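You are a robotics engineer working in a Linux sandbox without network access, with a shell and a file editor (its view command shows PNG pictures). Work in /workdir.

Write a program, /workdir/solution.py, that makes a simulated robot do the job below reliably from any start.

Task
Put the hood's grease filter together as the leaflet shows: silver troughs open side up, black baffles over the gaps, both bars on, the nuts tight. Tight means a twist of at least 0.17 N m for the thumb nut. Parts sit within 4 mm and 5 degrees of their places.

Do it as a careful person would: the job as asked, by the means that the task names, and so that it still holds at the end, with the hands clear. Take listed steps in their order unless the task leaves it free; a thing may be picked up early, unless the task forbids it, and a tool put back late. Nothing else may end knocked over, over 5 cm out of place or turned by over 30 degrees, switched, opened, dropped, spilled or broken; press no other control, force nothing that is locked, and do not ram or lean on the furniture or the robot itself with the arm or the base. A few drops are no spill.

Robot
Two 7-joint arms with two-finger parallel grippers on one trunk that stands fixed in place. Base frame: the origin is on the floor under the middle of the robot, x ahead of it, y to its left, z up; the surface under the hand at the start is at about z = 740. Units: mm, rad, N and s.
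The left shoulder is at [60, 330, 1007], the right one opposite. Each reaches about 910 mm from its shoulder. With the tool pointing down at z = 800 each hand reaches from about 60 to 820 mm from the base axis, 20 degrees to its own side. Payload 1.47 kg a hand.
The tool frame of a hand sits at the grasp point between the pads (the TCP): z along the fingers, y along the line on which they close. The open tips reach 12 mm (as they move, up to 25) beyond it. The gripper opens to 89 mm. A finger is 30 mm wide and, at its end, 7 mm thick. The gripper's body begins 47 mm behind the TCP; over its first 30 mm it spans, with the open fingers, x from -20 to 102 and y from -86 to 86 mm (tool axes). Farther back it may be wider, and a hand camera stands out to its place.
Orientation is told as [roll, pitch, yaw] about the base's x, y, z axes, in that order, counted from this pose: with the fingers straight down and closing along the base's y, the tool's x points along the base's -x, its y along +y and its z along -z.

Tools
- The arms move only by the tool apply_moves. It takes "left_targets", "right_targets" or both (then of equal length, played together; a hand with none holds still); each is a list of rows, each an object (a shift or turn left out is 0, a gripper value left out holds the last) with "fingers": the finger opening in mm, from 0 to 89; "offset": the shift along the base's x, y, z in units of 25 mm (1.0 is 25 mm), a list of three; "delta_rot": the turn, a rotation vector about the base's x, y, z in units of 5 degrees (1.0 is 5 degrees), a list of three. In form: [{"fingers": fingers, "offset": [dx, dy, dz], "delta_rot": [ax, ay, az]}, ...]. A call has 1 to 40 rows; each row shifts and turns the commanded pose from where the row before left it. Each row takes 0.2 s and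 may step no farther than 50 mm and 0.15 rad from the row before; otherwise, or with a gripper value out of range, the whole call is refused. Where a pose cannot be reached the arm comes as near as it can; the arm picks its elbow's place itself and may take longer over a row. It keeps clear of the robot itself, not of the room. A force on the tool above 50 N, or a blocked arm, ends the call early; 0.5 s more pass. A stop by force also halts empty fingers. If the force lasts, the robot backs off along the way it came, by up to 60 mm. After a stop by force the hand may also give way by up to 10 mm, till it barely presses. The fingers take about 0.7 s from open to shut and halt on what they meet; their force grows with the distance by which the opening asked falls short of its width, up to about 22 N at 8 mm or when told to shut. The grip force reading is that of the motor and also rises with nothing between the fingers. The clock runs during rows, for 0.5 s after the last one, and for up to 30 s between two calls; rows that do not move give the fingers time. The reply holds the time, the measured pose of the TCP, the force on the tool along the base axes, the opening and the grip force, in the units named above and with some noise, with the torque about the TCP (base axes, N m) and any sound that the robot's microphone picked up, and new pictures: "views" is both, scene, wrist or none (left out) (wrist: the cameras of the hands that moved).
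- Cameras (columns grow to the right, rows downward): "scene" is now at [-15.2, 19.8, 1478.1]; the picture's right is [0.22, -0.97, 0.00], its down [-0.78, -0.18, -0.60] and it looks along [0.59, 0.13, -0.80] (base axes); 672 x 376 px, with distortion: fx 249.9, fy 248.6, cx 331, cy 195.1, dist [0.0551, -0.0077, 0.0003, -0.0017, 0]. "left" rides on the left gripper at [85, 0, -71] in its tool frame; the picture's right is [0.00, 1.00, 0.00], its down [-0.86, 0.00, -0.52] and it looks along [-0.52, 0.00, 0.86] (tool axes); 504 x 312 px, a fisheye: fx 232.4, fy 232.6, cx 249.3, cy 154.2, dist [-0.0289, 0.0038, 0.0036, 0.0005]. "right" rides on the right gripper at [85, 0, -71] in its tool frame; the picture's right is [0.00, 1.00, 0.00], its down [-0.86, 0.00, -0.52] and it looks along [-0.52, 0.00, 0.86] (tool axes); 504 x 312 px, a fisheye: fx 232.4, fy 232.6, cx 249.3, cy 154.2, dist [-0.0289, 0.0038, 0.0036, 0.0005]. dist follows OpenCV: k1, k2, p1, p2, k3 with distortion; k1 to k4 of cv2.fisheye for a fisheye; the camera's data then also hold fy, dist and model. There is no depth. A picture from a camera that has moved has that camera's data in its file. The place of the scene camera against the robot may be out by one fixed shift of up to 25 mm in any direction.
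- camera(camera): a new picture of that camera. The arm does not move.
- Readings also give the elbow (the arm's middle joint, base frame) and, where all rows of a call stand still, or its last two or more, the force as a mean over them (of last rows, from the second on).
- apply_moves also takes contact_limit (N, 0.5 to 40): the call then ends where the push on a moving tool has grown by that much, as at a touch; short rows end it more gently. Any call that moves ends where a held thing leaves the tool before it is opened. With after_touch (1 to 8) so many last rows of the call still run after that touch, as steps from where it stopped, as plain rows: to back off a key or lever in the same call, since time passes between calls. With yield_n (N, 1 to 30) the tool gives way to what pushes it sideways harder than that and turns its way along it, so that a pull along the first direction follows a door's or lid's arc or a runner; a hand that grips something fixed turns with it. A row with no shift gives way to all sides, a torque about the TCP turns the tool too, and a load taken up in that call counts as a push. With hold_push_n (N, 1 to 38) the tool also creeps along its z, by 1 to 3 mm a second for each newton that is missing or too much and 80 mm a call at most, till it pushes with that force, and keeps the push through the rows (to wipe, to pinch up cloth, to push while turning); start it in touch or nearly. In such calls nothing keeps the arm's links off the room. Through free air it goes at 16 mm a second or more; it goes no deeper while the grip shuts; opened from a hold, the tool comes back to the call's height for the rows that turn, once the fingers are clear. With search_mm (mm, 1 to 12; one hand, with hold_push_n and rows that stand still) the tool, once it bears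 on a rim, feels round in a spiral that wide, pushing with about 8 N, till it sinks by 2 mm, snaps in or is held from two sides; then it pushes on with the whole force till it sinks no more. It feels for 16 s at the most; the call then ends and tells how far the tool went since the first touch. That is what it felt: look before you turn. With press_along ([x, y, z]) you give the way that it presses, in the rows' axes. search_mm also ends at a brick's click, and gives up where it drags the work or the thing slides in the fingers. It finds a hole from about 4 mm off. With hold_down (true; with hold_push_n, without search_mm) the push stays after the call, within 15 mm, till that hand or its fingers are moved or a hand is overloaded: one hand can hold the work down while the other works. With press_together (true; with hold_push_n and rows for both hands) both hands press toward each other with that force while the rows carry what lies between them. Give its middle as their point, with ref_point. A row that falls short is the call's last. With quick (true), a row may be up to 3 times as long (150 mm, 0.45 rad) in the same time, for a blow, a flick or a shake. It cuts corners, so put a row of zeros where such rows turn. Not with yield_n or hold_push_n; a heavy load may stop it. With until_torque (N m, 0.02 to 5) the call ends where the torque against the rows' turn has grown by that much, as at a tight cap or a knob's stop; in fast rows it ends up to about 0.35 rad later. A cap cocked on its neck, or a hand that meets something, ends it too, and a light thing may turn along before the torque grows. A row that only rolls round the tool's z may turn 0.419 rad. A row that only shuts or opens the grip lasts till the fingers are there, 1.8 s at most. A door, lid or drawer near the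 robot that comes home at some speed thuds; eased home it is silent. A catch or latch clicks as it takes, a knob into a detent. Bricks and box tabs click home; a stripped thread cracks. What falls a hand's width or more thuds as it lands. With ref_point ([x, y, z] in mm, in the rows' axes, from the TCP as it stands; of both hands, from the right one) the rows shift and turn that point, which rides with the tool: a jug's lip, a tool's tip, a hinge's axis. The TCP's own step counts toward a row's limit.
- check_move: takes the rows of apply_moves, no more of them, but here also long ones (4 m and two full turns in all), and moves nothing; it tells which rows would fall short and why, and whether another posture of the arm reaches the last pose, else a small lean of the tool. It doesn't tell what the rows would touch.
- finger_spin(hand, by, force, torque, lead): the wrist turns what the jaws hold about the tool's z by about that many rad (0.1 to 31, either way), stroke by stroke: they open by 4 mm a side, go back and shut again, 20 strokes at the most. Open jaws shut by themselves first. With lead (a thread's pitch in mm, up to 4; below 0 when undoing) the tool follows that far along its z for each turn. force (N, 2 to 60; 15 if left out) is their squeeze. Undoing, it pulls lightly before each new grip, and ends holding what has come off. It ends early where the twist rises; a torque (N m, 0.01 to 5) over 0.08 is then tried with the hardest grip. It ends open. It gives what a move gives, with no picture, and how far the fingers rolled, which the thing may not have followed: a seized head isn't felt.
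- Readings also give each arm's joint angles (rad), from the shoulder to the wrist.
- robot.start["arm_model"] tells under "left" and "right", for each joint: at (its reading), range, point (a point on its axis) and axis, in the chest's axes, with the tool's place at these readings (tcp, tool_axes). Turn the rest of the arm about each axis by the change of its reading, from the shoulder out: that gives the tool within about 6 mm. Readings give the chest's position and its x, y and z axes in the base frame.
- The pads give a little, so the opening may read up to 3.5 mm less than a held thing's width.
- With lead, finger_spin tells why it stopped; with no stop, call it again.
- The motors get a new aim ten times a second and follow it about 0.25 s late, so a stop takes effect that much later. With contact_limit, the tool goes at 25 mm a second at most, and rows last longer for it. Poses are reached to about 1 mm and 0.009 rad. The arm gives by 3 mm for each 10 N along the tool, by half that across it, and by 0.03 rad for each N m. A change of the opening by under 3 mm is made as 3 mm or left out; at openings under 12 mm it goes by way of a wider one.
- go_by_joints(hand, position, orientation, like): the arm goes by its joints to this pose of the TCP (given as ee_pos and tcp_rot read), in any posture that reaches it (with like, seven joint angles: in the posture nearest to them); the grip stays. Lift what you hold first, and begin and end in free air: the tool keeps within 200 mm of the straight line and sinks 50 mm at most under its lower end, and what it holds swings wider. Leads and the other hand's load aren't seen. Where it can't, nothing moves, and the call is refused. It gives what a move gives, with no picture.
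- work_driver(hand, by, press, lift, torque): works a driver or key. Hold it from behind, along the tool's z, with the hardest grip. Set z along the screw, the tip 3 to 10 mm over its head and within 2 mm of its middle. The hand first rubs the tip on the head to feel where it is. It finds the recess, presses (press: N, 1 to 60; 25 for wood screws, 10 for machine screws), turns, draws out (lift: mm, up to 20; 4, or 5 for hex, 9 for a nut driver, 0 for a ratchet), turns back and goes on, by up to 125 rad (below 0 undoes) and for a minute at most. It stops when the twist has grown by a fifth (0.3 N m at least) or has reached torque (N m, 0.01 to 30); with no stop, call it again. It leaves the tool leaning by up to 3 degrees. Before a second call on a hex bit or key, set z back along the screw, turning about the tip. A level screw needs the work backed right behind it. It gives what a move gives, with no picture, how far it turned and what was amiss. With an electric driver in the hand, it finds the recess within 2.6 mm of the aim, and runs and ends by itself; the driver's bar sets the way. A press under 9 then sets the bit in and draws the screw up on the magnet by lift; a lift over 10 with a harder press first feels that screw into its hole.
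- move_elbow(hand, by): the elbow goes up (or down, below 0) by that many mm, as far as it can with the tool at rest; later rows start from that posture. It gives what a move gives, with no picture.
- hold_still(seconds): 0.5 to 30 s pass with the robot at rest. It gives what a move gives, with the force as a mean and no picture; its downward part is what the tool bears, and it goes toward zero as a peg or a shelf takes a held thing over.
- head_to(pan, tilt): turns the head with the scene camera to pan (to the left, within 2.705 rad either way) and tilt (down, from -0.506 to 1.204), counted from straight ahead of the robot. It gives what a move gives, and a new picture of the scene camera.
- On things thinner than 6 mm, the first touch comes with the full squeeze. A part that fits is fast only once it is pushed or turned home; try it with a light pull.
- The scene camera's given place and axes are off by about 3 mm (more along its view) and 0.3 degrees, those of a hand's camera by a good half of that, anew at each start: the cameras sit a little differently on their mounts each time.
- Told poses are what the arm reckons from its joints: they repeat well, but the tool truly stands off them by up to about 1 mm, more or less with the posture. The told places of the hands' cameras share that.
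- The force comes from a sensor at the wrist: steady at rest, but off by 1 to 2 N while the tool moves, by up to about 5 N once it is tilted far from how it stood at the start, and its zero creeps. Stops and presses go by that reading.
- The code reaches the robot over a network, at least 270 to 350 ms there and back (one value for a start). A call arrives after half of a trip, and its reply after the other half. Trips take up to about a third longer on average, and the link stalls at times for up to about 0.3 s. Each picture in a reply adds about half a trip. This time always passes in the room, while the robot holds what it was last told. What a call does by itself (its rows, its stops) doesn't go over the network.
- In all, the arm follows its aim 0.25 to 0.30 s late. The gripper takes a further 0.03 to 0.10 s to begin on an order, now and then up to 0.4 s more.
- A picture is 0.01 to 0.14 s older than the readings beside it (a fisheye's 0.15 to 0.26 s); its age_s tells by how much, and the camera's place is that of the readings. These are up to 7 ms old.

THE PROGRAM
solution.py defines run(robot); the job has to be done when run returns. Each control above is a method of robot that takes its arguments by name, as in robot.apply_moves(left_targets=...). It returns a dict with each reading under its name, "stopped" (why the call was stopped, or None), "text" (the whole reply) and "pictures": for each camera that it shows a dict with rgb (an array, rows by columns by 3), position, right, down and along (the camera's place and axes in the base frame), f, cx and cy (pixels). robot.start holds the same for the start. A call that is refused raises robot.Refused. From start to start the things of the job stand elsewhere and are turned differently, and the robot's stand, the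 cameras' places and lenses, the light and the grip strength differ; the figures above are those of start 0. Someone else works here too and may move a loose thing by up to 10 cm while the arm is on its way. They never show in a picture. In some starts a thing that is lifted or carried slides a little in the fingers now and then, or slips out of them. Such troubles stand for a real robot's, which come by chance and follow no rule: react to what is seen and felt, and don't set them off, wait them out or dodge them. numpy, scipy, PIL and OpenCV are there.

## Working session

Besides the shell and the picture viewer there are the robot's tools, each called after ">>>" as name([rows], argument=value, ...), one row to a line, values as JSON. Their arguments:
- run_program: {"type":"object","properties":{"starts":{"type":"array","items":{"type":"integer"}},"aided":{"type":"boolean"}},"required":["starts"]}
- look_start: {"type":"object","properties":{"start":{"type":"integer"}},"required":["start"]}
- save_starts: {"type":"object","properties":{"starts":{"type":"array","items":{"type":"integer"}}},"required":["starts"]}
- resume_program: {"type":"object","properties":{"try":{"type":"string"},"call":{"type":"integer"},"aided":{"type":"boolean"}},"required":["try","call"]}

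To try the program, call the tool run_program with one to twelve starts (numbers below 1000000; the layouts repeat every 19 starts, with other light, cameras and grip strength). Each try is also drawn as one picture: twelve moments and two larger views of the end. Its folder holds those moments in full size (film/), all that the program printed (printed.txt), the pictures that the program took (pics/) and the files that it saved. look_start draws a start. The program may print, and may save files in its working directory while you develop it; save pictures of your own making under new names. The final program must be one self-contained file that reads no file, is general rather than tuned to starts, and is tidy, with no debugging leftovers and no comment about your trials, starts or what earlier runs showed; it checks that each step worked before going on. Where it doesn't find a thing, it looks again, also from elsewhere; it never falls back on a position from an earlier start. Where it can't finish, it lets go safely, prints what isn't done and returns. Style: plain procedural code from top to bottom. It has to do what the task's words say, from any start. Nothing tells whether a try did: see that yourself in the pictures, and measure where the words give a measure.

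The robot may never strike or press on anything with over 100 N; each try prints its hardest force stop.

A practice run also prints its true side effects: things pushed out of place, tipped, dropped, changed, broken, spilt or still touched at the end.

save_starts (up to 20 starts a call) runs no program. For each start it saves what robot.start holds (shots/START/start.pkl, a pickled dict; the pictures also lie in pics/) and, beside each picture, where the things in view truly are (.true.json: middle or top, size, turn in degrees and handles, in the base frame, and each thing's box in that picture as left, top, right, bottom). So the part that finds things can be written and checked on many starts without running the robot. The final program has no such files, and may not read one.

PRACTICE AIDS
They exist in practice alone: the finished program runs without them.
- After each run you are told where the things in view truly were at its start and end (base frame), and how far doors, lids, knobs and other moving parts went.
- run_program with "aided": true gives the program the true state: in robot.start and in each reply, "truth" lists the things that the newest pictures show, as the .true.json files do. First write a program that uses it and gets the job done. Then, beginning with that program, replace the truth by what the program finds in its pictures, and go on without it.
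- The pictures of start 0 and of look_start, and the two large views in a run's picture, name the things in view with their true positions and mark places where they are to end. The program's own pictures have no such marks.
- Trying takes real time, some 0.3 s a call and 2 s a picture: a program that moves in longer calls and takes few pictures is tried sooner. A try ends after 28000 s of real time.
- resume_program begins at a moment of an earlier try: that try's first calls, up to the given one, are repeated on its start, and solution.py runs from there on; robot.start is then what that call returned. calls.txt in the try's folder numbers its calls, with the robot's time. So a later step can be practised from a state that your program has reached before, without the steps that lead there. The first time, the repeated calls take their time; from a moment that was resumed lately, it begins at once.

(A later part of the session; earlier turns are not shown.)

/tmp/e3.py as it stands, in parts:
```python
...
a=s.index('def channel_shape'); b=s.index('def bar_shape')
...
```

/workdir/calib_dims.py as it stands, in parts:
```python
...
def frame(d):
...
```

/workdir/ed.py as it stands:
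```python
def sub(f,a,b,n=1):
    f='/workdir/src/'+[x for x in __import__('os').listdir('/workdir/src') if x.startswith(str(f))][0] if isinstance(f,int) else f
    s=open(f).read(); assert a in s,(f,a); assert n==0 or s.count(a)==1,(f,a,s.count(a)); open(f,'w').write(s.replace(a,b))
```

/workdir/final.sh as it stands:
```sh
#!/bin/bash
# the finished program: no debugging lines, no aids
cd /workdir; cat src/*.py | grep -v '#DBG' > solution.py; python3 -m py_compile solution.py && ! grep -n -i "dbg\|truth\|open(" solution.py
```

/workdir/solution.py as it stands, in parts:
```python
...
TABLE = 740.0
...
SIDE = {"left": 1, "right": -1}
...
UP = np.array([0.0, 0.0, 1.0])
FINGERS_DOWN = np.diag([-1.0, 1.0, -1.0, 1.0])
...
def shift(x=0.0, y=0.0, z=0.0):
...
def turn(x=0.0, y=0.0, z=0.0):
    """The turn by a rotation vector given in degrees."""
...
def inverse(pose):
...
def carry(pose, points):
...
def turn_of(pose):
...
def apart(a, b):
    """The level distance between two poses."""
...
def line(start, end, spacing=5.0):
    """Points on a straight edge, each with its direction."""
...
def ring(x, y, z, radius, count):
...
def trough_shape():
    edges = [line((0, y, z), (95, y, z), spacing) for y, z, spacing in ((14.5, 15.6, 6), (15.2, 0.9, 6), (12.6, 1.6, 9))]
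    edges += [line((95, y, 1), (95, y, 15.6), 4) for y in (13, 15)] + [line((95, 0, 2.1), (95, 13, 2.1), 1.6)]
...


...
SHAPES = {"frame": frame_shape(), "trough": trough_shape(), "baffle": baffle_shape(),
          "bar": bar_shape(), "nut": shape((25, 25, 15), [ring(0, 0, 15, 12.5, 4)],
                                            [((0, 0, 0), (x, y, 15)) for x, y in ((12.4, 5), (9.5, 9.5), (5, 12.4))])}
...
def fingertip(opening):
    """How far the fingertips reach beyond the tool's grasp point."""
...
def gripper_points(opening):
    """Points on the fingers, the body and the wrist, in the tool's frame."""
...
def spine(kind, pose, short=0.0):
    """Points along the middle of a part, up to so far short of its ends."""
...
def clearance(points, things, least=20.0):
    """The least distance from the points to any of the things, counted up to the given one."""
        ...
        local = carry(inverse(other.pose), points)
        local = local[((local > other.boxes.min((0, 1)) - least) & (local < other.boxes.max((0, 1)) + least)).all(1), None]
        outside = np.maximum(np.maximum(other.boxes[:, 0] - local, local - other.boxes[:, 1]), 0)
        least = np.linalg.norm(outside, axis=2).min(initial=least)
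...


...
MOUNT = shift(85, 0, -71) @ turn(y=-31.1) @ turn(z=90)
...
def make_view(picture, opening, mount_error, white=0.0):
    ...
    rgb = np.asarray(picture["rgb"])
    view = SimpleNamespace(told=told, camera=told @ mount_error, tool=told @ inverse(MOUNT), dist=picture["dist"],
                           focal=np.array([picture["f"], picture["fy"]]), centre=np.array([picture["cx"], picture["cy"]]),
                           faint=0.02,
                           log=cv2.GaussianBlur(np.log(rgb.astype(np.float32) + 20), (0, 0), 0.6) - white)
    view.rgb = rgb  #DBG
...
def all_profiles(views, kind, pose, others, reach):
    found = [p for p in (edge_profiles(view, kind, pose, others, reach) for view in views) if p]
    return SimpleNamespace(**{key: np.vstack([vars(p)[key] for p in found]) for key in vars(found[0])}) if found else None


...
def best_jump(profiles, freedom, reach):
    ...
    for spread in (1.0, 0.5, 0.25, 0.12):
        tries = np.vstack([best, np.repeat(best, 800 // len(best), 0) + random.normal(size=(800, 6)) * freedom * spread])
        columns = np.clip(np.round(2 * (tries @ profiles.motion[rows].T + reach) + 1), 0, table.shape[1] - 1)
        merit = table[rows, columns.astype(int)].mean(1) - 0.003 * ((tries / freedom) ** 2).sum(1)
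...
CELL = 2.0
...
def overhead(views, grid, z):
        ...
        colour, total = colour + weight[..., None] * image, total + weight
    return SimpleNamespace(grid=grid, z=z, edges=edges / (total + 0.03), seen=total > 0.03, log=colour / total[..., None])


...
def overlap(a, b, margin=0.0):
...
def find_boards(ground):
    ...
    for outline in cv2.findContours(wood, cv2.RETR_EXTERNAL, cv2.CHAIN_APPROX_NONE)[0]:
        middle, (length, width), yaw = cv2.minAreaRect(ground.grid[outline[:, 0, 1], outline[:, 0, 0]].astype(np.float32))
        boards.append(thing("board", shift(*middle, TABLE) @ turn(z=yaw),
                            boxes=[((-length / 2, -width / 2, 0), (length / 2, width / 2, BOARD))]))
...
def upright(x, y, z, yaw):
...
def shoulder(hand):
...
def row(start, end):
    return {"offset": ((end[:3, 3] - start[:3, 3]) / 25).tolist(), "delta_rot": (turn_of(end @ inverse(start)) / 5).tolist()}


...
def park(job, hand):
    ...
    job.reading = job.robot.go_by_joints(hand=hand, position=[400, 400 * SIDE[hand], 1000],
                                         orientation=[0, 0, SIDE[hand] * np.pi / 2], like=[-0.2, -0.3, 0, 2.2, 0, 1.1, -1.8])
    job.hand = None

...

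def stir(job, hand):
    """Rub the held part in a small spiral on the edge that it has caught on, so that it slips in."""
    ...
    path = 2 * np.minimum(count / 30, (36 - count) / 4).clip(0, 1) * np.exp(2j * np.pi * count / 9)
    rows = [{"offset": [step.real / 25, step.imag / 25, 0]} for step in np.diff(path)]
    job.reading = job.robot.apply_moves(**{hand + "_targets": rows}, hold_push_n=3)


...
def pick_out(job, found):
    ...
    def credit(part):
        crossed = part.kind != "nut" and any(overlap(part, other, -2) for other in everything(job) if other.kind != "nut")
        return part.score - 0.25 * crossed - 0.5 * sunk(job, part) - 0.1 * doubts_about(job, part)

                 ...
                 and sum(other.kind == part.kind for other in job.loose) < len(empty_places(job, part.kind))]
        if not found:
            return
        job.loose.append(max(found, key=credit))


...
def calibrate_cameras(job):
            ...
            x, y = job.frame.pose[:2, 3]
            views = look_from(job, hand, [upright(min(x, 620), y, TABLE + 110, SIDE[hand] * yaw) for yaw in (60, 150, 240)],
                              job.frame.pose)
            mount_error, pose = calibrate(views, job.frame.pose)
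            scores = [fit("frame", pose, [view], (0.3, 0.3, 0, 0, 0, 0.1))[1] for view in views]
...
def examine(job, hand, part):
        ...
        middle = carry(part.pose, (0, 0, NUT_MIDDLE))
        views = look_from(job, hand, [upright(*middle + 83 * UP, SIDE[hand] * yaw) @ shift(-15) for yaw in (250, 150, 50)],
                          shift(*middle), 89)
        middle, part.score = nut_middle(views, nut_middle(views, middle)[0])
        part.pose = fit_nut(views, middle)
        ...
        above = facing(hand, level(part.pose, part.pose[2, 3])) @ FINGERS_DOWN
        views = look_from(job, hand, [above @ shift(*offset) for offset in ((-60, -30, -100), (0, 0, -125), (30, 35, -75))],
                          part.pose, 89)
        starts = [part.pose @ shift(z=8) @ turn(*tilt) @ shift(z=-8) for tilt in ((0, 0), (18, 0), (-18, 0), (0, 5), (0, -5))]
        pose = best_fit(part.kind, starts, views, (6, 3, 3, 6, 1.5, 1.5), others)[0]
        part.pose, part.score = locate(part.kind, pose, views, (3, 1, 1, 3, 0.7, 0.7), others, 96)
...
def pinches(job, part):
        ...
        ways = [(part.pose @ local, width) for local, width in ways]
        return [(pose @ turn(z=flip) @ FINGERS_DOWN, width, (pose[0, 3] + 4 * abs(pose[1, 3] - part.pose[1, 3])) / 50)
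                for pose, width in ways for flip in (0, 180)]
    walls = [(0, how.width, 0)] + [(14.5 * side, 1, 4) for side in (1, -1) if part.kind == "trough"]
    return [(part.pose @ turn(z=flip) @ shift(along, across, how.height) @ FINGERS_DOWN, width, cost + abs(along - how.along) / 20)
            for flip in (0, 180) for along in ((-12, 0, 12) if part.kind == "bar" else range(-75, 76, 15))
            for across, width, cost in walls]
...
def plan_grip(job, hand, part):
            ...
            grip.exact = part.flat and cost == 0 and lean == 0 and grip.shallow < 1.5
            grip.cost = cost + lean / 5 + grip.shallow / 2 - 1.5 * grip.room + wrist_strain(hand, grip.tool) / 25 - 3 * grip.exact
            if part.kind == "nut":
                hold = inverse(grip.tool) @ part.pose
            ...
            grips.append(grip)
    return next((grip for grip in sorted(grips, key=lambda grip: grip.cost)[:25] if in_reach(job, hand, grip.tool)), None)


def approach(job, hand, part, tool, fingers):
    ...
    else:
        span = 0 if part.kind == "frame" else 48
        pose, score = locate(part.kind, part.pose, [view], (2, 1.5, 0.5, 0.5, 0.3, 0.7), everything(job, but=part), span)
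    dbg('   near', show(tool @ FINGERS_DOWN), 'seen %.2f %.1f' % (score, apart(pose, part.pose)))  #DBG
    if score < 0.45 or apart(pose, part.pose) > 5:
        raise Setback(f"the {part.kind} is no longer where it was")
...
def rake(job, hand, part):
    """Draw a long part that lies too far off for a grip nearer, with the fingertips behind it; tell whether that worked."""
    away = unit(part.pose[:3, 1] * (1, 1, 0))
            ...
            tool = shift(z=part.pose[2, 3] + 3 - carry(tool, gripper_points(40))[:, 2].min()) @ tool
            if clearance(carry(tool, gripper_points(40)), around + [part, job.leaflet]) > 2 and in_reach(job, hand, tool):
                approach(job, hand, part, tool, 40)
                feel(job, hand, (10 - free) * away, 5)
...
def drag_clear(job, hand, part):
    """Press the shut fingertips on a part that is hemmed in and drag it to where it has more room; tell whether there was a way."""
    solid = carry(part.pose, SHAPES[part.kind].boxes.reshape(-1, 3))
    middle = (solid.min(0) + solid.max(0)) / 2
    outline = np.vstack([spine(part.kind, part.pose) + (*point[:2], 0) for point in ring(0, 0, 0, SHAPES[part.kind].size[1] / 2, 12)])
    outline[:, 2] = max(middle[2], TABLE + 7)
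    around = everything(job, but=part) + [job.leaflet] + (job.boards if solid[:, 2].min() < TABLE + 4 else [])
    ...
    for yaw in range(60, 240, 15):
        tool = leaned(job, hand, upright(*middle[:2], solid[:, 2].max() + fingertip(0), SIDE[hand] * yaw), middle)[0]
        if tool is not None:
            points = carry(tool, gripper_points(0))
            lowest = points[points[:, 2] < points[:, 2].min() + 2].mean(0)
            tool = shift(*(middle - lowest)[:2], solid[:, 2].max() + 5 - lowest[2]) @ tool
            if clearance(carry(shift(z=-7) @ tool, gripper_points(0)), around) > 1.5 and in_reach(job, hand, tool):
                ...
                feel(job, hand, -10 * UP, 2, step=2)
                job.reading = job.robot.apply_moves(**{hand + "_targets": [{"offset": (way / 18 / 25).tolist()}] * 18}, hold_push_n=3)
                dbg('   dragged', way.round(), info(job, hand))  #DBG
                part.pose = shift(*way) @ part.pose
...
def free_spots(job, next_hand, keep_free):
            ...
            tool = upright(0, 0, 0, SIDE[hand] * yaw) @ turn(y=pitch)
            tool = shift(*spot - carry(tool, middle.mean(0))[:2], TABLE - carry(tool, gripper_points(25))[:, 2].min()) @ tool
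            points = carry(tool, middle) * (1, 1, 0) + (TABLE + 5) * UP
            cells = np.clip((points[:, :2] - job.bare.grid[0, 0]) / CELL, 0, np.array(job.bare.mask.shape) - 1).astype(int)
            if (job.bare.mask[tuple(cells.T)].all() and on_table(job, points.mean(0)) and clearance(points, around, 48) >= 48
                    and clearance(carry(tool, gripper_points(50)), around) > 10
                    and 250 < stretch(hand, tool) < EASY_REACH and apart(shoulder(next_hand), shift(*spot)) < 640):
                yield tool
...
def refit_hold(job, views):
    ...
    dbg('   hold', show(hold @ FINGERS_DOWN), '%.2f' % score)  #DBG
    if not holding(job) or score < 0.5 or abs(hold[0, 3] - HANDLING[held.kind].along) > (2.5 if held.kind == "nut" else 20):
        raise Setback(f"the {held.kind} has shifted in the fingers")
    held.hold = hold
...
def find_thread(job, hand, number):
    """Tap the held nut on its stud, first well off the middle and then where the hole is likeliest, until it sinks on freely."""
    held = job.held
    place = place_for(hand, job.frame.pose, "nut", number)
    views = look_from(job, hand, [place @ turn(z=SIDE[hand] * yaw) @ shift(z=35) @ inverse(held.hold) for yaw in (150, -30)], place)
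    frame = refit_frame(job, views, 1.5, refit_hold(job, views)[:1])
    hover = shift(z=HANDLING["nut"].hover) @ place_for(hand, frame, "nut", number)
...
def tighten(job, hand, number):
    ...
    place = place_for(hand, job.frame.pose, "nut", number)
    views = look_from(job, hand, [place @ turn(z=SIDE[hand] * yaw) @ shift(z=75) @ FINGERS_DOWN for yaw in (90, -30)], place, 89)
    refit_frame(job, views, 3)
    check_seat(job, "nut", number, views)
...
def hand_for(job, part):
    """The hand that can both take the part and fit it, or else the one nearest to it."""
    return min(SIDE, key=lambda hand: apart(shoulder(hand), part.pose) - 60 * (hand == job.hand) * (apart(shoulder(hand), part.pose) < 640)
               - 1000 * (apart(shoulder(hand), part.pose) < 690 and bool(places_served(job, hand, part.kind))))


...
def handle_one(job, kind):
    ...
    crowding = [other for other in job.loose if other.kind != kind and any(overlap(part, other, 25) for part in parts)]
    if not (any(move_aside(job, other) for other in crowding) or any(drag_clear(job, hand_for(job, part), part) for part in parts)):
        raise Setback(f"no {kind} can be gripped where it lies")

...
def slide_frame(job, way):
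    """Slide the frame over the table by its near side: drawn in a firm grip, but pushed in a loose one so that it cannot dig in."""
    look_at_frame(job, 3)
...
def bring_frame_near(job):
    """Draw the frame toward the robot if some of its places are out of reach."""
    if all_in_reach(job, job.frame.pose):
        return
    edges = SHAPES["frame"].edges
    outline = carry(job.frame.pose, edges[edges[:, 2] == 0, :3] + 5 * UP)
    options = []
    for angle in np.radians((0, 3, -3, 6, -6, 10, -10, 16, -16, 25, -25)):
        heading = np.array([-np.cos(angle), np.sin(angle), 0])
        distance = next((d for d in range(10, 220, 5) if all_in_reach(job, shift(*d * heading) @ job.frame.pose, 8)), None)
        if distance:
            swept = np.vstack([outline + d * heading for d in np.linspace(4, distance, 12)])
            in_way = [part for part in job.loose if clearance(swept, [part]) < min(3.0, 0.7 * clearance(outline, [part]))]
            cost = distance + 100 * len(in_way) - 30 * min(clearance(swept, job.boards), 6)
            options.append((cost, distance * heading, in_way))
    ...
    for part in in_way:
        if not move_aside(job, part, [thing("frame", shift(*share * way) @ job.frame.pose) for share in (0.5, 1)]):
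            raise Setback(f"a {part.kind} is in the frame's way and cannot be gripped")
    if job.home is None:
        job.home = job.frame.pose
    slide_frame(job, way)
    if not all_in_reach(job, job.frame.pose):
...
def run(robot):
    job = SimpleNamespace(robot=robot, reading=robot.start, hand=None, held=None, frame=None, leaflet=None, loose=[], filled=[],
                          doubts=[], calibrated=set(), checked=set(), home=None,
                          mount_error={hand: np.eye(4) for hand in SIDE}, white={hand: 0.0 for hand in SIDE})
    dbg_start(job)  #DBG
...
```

```bash
cd /workdir && cp -r src tmp/src_028 && python3 - <<'EOF'
from ed import sub
sub(20,'''    edges = [line((0, y, z), (95, y, z), spacing) for y, z, spacing in ((14.5, 15.6, 6), (15.2, 0.9, 6), (12.6, 1.6, 9))]''',
'''    edges = [line((0, y, z), (95, y, z), step) for y, z, step in ((14.5, 15.6, 6), (15.2, 0.9, 6), (12.6, 1.6, 9))]''')
sub(20,'''        local = local[((local > other.boxes.min((0, 1)) - least) & (local < other.boxes.max((0, 1)) + least)).all(1), None]
''','''        near = (local > other.boxes.min((0, 1)) - least) & (local < other.boxes.max((0, 1)) + least)
        local = local[near.all(1), None]
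''')
sub(30,'''    view = SimpleNamespace(told=told, camera=told @ mount_error, tool=told @ inverse(MOUNT), dist=picture["dist"],
                           focal=np.array([picture["f"], picture["fy"]]), centre=np.array([picture["cx"], picture["cy"]]),
                           faint=0.02,
''','''    view = SimpleNamespace(told=told, camera=told @ mount_error, tool=told @ inverse(MOUNT), dist=picture["dist"],
                           focal=np.array([picture["f"], picture["fy"]]),
                           centre=np.array([picture["cx"], picture["cy"]]), faint=0.02,
''')
sub(40,'''    return SimpleNamespace(**{key: np.vstack([vars(p)[key] for p in found]) for key in vars(found[0])}) if found else None
''','''    if not found:
        return None
    return SimpleNamespace(**{key: np.vstack([vars(p)[key] for p in found]) for key in vars(found[0])})
''')
sub(40,'''        tries = np.vstack([best, np.repeat(best, 800 // len(best), 0) + random.normal(size=(800, 6)) * freedom * spread])
''','''        scatter = random.normal(size=(800, 6)) * freedom * spread
        tries = np.vstack([best, np.repeat(best, 800 // len(best), 0) + scatter])
''')
sub(50,'''edges=edges / (total + 0.03), seen=total > 0.03, log=colour / total[..., None])''','''edges=edges / (total + 0.03), seen=total > 0.03,
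                           log=colour / total[..., None])''')
sub(50,'''        middle, (length, width), yaw = cv2.minAreaRect(ground.grid[outline[:, 0, 1], outline[:, 0, 0]].astype(np.float32))
''','''        points = ground.grid[outline[:, 0, 1], outline[:, 0, 0]]
        middle, (length, width), yaw = cv2.minAreaRect(points.astype(np.float32))
''')
sub(60,'''/ 25).tolist(), "delta_rot": (turn_of(end''','''/ 25).tolist(),
            "delta_rot": (turn_of(end''')
sub(60,'''orientation=[0, 0, SIDE[hand] * np.pi / 2], like=''','''orientation=[0, 0, SIDE[hand] * np.pi / 2],
                                         like=''')
sub(70,'''        crossed = part.kind != "nut" and any(overlap(part, other, -2) for other in everything(job) if other.kind != "nut")
''','''        crossed = any(overlap(part, other, -2) for other in everything(job) if "nut" not in (part.kind, other.kind))
''')
sub(70,'''            views = look_from(job, hand, [upright(min(x, 620), y, TABLE + 110, SIDE[hand] * yaw) for yaw in (60, 150, 240)],
                              job.frame.pose)
''','''            tools = [upright(min(x, 620), y, TABLE + 110, SIDE[hand] * yaw) for yaw in (60, 150, 240)]
            views = look_from(job, hand, tools, job.frame.pose)
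''')
sub(70,'''        views = look_from(job, hand, [upright(*middle + 83 * UP, SIDE[hand] * yaw) @ shift(-15) for yaw in (250, 150, 50)],
                          shift(*middle), 89)
''','''        tools = [upright(*middle + 83 * UP, SIDE[hand] * yaw) @ shift(-15) for yaw in (250, 150, 50)]
        views = look_from(job, hand, tools, shift(*middle), 89)
''')
sub(70,'''        views = look_from(job, hand, [above @ shift(*offset) for offset in ((-60, -30, -100), (0, 0, -125), (30, 35, -75))],
                          part.pose, 89)
        starts = [part.pose @ shift(z=8) @ turn(*tilt) @ shift(z=-8) for tilt in ((0, 0), (18, 0), (-18, 0), (0, 5), (0, -5))]
''','''        tools = [above @ shift(*offset) for offset in ((-60, -30, -100), (0, 0, -125), (30, 35, -75))]
        views = look_from(job, hand, tools, part.pose, 89)
        starts = [part.pose @ shift(z=8) @ turn(*tilt) @ shift(z=-8)
                  for tilt in ((0, 0), (18, 0), (-18, 0), (0, 5), (0, -5))]
''')
sub(80,'''@ FINGERS_DOWN, width, cost + abs(along - how.along) / 20)
''','''@ FINGERS_DOWN,
             width, cost + abs(along - how.along) / 20)
''')
sub(80,'''            grip.cost = cost + lean / 5 + grip.shallow / 2 - 1.5 * grip.room + wrist_strain(hand, grip.tool) / 25 - 3 * grip.exact
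''','''            grip.cost = cost + lean / 5 + grip.shallow / 2 + wrist_strain(hand, grip.tool) / 25
            grip.cost -= 1.5 * grip.room + 3 * grip.exact
''')
sub(80,'''    return next((grip for grip in sorted(grips, key=lambda grip: grip.cost)[:25] if in_reach(job, hand, grip.tool)), None)
''','''    grips.sort(key=lambda grip: grip.cost)
    return next((grip for grip in grips[:25] if in_reach(job, hand, grip.tool)), None)
''')
sub(80,'''        span = 0 if part.kind == "frame" else 48
        pose, score = locate(part.kind, part.pose, [view], (2, 1.5, 0.5, 0.5, 0.3, 0.7), everything(job, but=part), span)
''','''        pose, score = locate(part.kind, part.pose, [view], (2, 1.5, 0.5, 0.5, 0.3, 0.7), everything(job, but=part),
                             span=0 if part.kind == "frame" else 48)
''')
sub(80,'''"""Draw a long part that lies too far off for a grip nearer, with the fingertips behind it; tell whether that worked."""''',
'''"""Draw a far long part nearer with the fingertips behind it; tell whether there was a way to do so."""''')
sub(80,'''            if clearance(carry(tool, gripper_points(40)), around + [part, job.leaflet]) > 2 and in_reach(job, hand, tool):
''','''            room = clearance(carry(tool, gripper_points(40)), around + [part, job.leaflet])
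            if room > 2 and in_reach(job, hand, tool):
''')
sub(80,'''"""Press the shut fingertips on a part that is hemmed in and drag it to where it has more room; tell whether there was a way."""''',
'''"""Press the fingertips on a hemmed-in part and drag it to more room; tell whether there was a way to do so."""''')
sub(80,'''    outline = np.vstack([spine(part.kind, part.pose) + (*point[:2], 0) for point in ring(0, 0, 0, SHAPES[part.kind].size[1] / 2, 12)])
''','''    girth = ring(0, 0, 0, SHAPES[part.kind].size[1] / 2, 12)[:, :3]
    outline = np.vstack([spine(part.kind, part.pose) + offset for offset in girth])
''')
sub(80,'''        tool = leaned(job, hand, upright(*middle[:2], solid[:, 2].max() + fingertip(0), SIDE[hand] * yaw), middle)[0]
''','''        tool = leaned(job, hand, upright(*middle[:2], top + fingertip(0), SIDE[hand] * yaw), middle)[0]
''')
sub(80,'''solid[:, 2].max() + 5 - lowest[2])''','''top + 5 - lowest[2])''')
sub(80,'''    middle = (solid.min(0) + solid.max(0)) / 2
''','''    middle, top = (solid.min(0) + solid.max(0)) / 2, solid[:, 2].max()
''')
sub(80,'''                job.reading = job.robot.apply_moves(**{hand + "_targets": [{"offset": (way / 18 / 25).tolist()}] * 18}, hold_push_n=3)
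''','''                rub(job, hand, [way / 18] * 18)
''')
sub(60,'''def stir(job, hand):''','''def rub(job, hand, steps):
    """Shift the tool step by step while it presses down lightly."""
    rows = [{"offset": (np.array(step) / 25).tolist()} for step in steps]
    job.reading = job.robot.apply_moves(**{hand + "_targets": rows}, hold_push_n=3)


def stir(job, hand):''')
sub(60,'''    rows = [{"offset": [step.real / 25, step.imag / 25, 0]} for step in np.diff(path)]
    job.reading = job.robot.apply_moves(**{hand + "_targets": rows}, hold_push_n=3)
''','''    rub(job, hand, [(step.real, step.imag, 0) for step in np.diff(path)])
''')
sub(80,'''            tool = shift(*spot - carry(tool, middle.mean(0))[:2], TABLE - carry(tool, gripper_points(25))[:, 2].min()) @ tool
            points = carry(tool, middle) * (1, 1, 0) + (TABLE + 5) * UP
            cells = np.clip((points[:, :2] - job.bare.grid[0, 0]) / CELL, 0, np.array(job.bare.mask.shape) - 1).astype(int)
            if (job.bare.mask[tuple(cells.T)].all() and on_table(job, points.mean(0)) and clearance(points, around, 48) >= 48
                    and clearance(carry(tool, gripper_points(50)), around) > 10
''','''            lowest = carry(tool, gripper_points(25))[:, 2].min()
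            tool = shift(*spot - carry(tool, middle.mean(0))[:2], TABLE - lowest) @ tool
            points = carry(tool, middle) * (1, 1, 0) + (TABLE + 5) * UP
            cells = np.clip((points[:, :2] - job.bare.grid[0, 0]) / CELL, 0, np.array(job.bare.mask.shape) - 1)
            if (job.bare.mask[tuple(cells.astype(int).T)].all() and on_table(job, points.mean(0))
                    and clearance(points, around, 48) >= 48 and clearance(carry(tool, gripper_points(50)), around) > 10
''')
sub(90,'''    if not holding(job) or score < 0.5 or abs(hold[0, 3] - HANDLING[held.kind].along) > (2.5 if held.kind == "nut" else 20):
''','''    slid = abs(hold[0, 3] - HANDLING[held.kind].along)
    if not holding(job) or score < 0.5 or slid > (2.5 if held.kind == "nut" else 20):
''')
sub(90,'''"""Tap the held nut on its stud, first well off the middle and then where the hole is likeliest, until it sinks on freely."""''',
'''"""Tap the held nut on its stud, first off the middle to feel the stud's height, until it sinks on freely."""''')
sub(90,'''    views = look_from(job, hand, [place @ turn(z=SIDE[hand] * yaw) @ shift(z=35) @ inverse(held.hold) for yaw in (150, -30)], place)
''','''    tools = [place @ turn(z=SIDE[hand] * yaw) @ shift(z=35) @ inverse(held.hold) for yaw in (150, -30)]
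    views = look_from(job, hand, tools, place)
''')
sub(90,'''    views = look_from(job, hand, [place @ turn(z=SIDE[hand] * yaw) @ shift(z=75) @ FINGERS_DOWN for yaw in (90, -30)], place, 89)
''','''    tools = [place @ turn(z=SIDE[hand] * yaw) @ shift(z=75) @ FINGERS_DOWN for yaw in (90, -30)]
    views = look_from(job, hand, tools, place, 89)
''')
sub(90,'''    return min(SIDE, key=lambda hand: apart(shoulder(hand), part.pose) - 60 * (hand == job.hand) * (apart(shoulder(hand), part.pose) < 640)
               - 1000 * (apart(shoulder(hand), part.pose) < 690 and bool(places_served(job, hand, part.kind))))
''','''    costs = {}
    for hand in SIDE:
        distance = apart(shoulder(hand), part.pose)
        can_fit = distance < 690 and bool(places_served(job, hand, part.kind))
        costs[hand] = distance - 60 * (hand == job.hand and distance < 640) - 1000 * can_fit
    return min(costs, key=costs.get)
''')
sub(90,'''    if not (any(move_aside(job, other) for other in crowding) or any(drag_clear(job, hand_for(job, part), part) for part in parts)):
''','''    if any(move_aside(job, other) for other in crowding):
        return
    if not any(drag_clear(job, hand_for(job, part), part) for part in parts):
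''')
sub(90,'''"""Slide the frame over the table by its near side: drawn in a firm grip, but pushed in a loose one so that it cannot dig in."""''',
'''"""Slide the frame by its near side: drawn in a firm grip, but pushed in a loose one so that it cannot dig in."""''')
sub(90,'''        distance = next((d for d in range(10, 220, 5) if all_in_reach(job, shift(*d * heading) @ job.frame.pose, 8)), None)
''','''        distance = next((d for d in range(10, 220, 5) if all_in_reach(job, shift(*d * heading) @ frame, 8)), None)
''')
sub(90,'''    if all_in_reach(job, job.frame.pose):
        return
    edges = SHAPES["frame"].edges
    outline = carry(job.frame.pose, edges[edges[:, 2] == 0, :3] + 5 * UP)
''','''    frame, edges = job.frame.pose, SHAPES["frame"].edges
    if all_in_reach(job, frame):
        return
    outline = carry(frame, edges[edges[:, 2] == 0, :3] + 5 * UP)
''')
sub(90,'''            in_way = [part for part in job.loose if clearance(swept, [part]) < min(3.0, 0.7 * clearance(outline, [part]))]
''','''            in_way = [part for part in job.loose if clearance(swept, [part]) < min(3, 0.7 * clearance(outline, [part]))]
''')
sub(90,'''shift(*share * way) @ job.frame.pose) for share in (0.5, 1)]):''','''shift(*share * way) @ frame) for share in (0.5, 1)]):''')
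sub(90,'''        job.home = job.frame.pose
''','''        job.home = frame
''')
sub(90,'''    job = SimpleNamespace(robot=robot, reading=robot.start, hand=None, held=None, frame=None, leaflet=None, loose=[], filled=[],
                          doubts=[], calibrated=set(), checked=set(), home=None,
''','''    job = SimpleNamespace(robot=robot, reading=robot.start, hand=None, held=None, frame=None, home=None, leaflet=None,
                          boards=[], bare=None, loose=[], filled=[], doubts=[], calibrated=set(), checked=set(),
''')
EOF
for f in src/*.py; do grep -v '#DBG' $f | awk -v f=$f '{ if (length($0)>120) print f": "length($0)": "$0 }'; done; ./final.sh; python3 t19.py | tail -20 | grep -E "dragged|then"; python3 - <<'EOF'
import ast,builtins,symtable
src=open('/workdir/solution.py').read(); t=symtable.symtable(src,'s','exec')
top={s.get_name() for s in t.get_symbols() if s.is_assigned() or s.is_imported() or s.is_namespace()}
used=set()
def walk(x):
    for s in x.get_symbols():
        if s.is_referenced() and (s.is_global() or x is t):
            used.add(s.get_name())
            if s.get_name() not in top and not hasattr(builtins,s.get_name()): print('undefined',s.get_name(),x.get_name())
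    for c in x.get_children(): walk(c)
walk(t); print('unused',top-used)
for f in ast.walk(ast.parse(src)):
    if isinstance(f,ast.FunctionDef):
        st={n.id for n in ast.walk(f) if isinstance(n,ast.Name) and isinstance(n.ctx,ast.Store)}|{a.arg for a in f.args.args}
        ld={n.id for n in ast.walk(f) if isinstance(n,ast.Name) and isinstance(n.ctx,ast.Load)}
        if st-ld-{'_'}: print(f.name,st-ld)
EOF
```

```text
   dragged [-36.  -2.   0.] 
  then None
   dragged [-32.  16.   0.] 
  then ('(629.4 -39.3 786.2 | 0.00 55.00 -80.79)', np.float64(5.6), np.float64(1.7))
   dragged [-36.  -2.   0.] 
  then ('(801.1 161.5 770.1 | 0.00 45.00 180.00)', np.float64(5.7), 5)
   dragged [-35.   7.   0.] 
  then ('(510.7 -7.0 779.0 | 0.00 35.00 -81.45)', np.float64(5.6), np.float64(1.6))
unused {'run'}
shape {'sign'}
finish {'height'}
```

```bash
cd /workdir && ls && cat final.sh && wc -l src/* solution.py && grep -n "sign" src/20_* | head -20 && grep -n "height" src/50_* | head -20
```

```text
__pycache__
aid.py
an10.py
an11.py
an12.py
an13.py
an14.py
an15.py
an4.py
an8.py
an9.py
build.sh
calib_dims.py
cam.py
crop.py
dbg.py
dev.py
ds.py
ed.py
exp1.py
exp10.py
exp11.py
exp12.py
exp2.py
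exp3.py
exp4.py
exp5.py
exp6.py
exp7.py
exp8.py
exp9.py
final.sh
lib0.py
list_truth.py
mont.py
pics
rep.py
runs
shots
solution.py
src
start0
sv.py
t1.py
t10.py
t11.py
t12.py
t13.py
t14.py
t15.py
t16.py
t17.py
t18.py
t19.py
t2.py
t3.py
t4.py
t5.py
t6.py
t7.py
t8.py
t9.py
tap2.py
tapstat.py
tmp
up.py
#!/bin/bash
# the finished program: no debugging lines, no aids
cd /workdir; cat src/*.py | grep -v '#DBG' > solution.py; python3 -m py_compile solution.py && ! grep -n -i "dbg\|truth\|open(" solution.py
    80 src/10_base.py
   161 src/20_models.py
    67 src/30_pictures.py
   119 src/40_fit.py
   188 src/50_search.py
   188 src/60_arm.py
   195 src/70_know.py
   237 src/80_grip.py
   307 src/90_job.py
  1520 solution.py
  3062 total
23:        for axis, sign in enumerate((a, b)):
32:def sweep(maps, kind, height, count):
33:    """The poses at which the part's edges of this height lie best on the edges of the maps."""
35:    edges = edges[(np.abs(edges[:, 2] - height) < 1.5) & (edges[:, 5] == 0)]
50:            choice[merit > best] = yaw, plane.z - height
71:    length, width, height = SHAPES[kind].size / 2
85:    length, width, height = SHAPES[part.kind].size
87:                                for a, b in SIGNS for z in (0, height)])
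```

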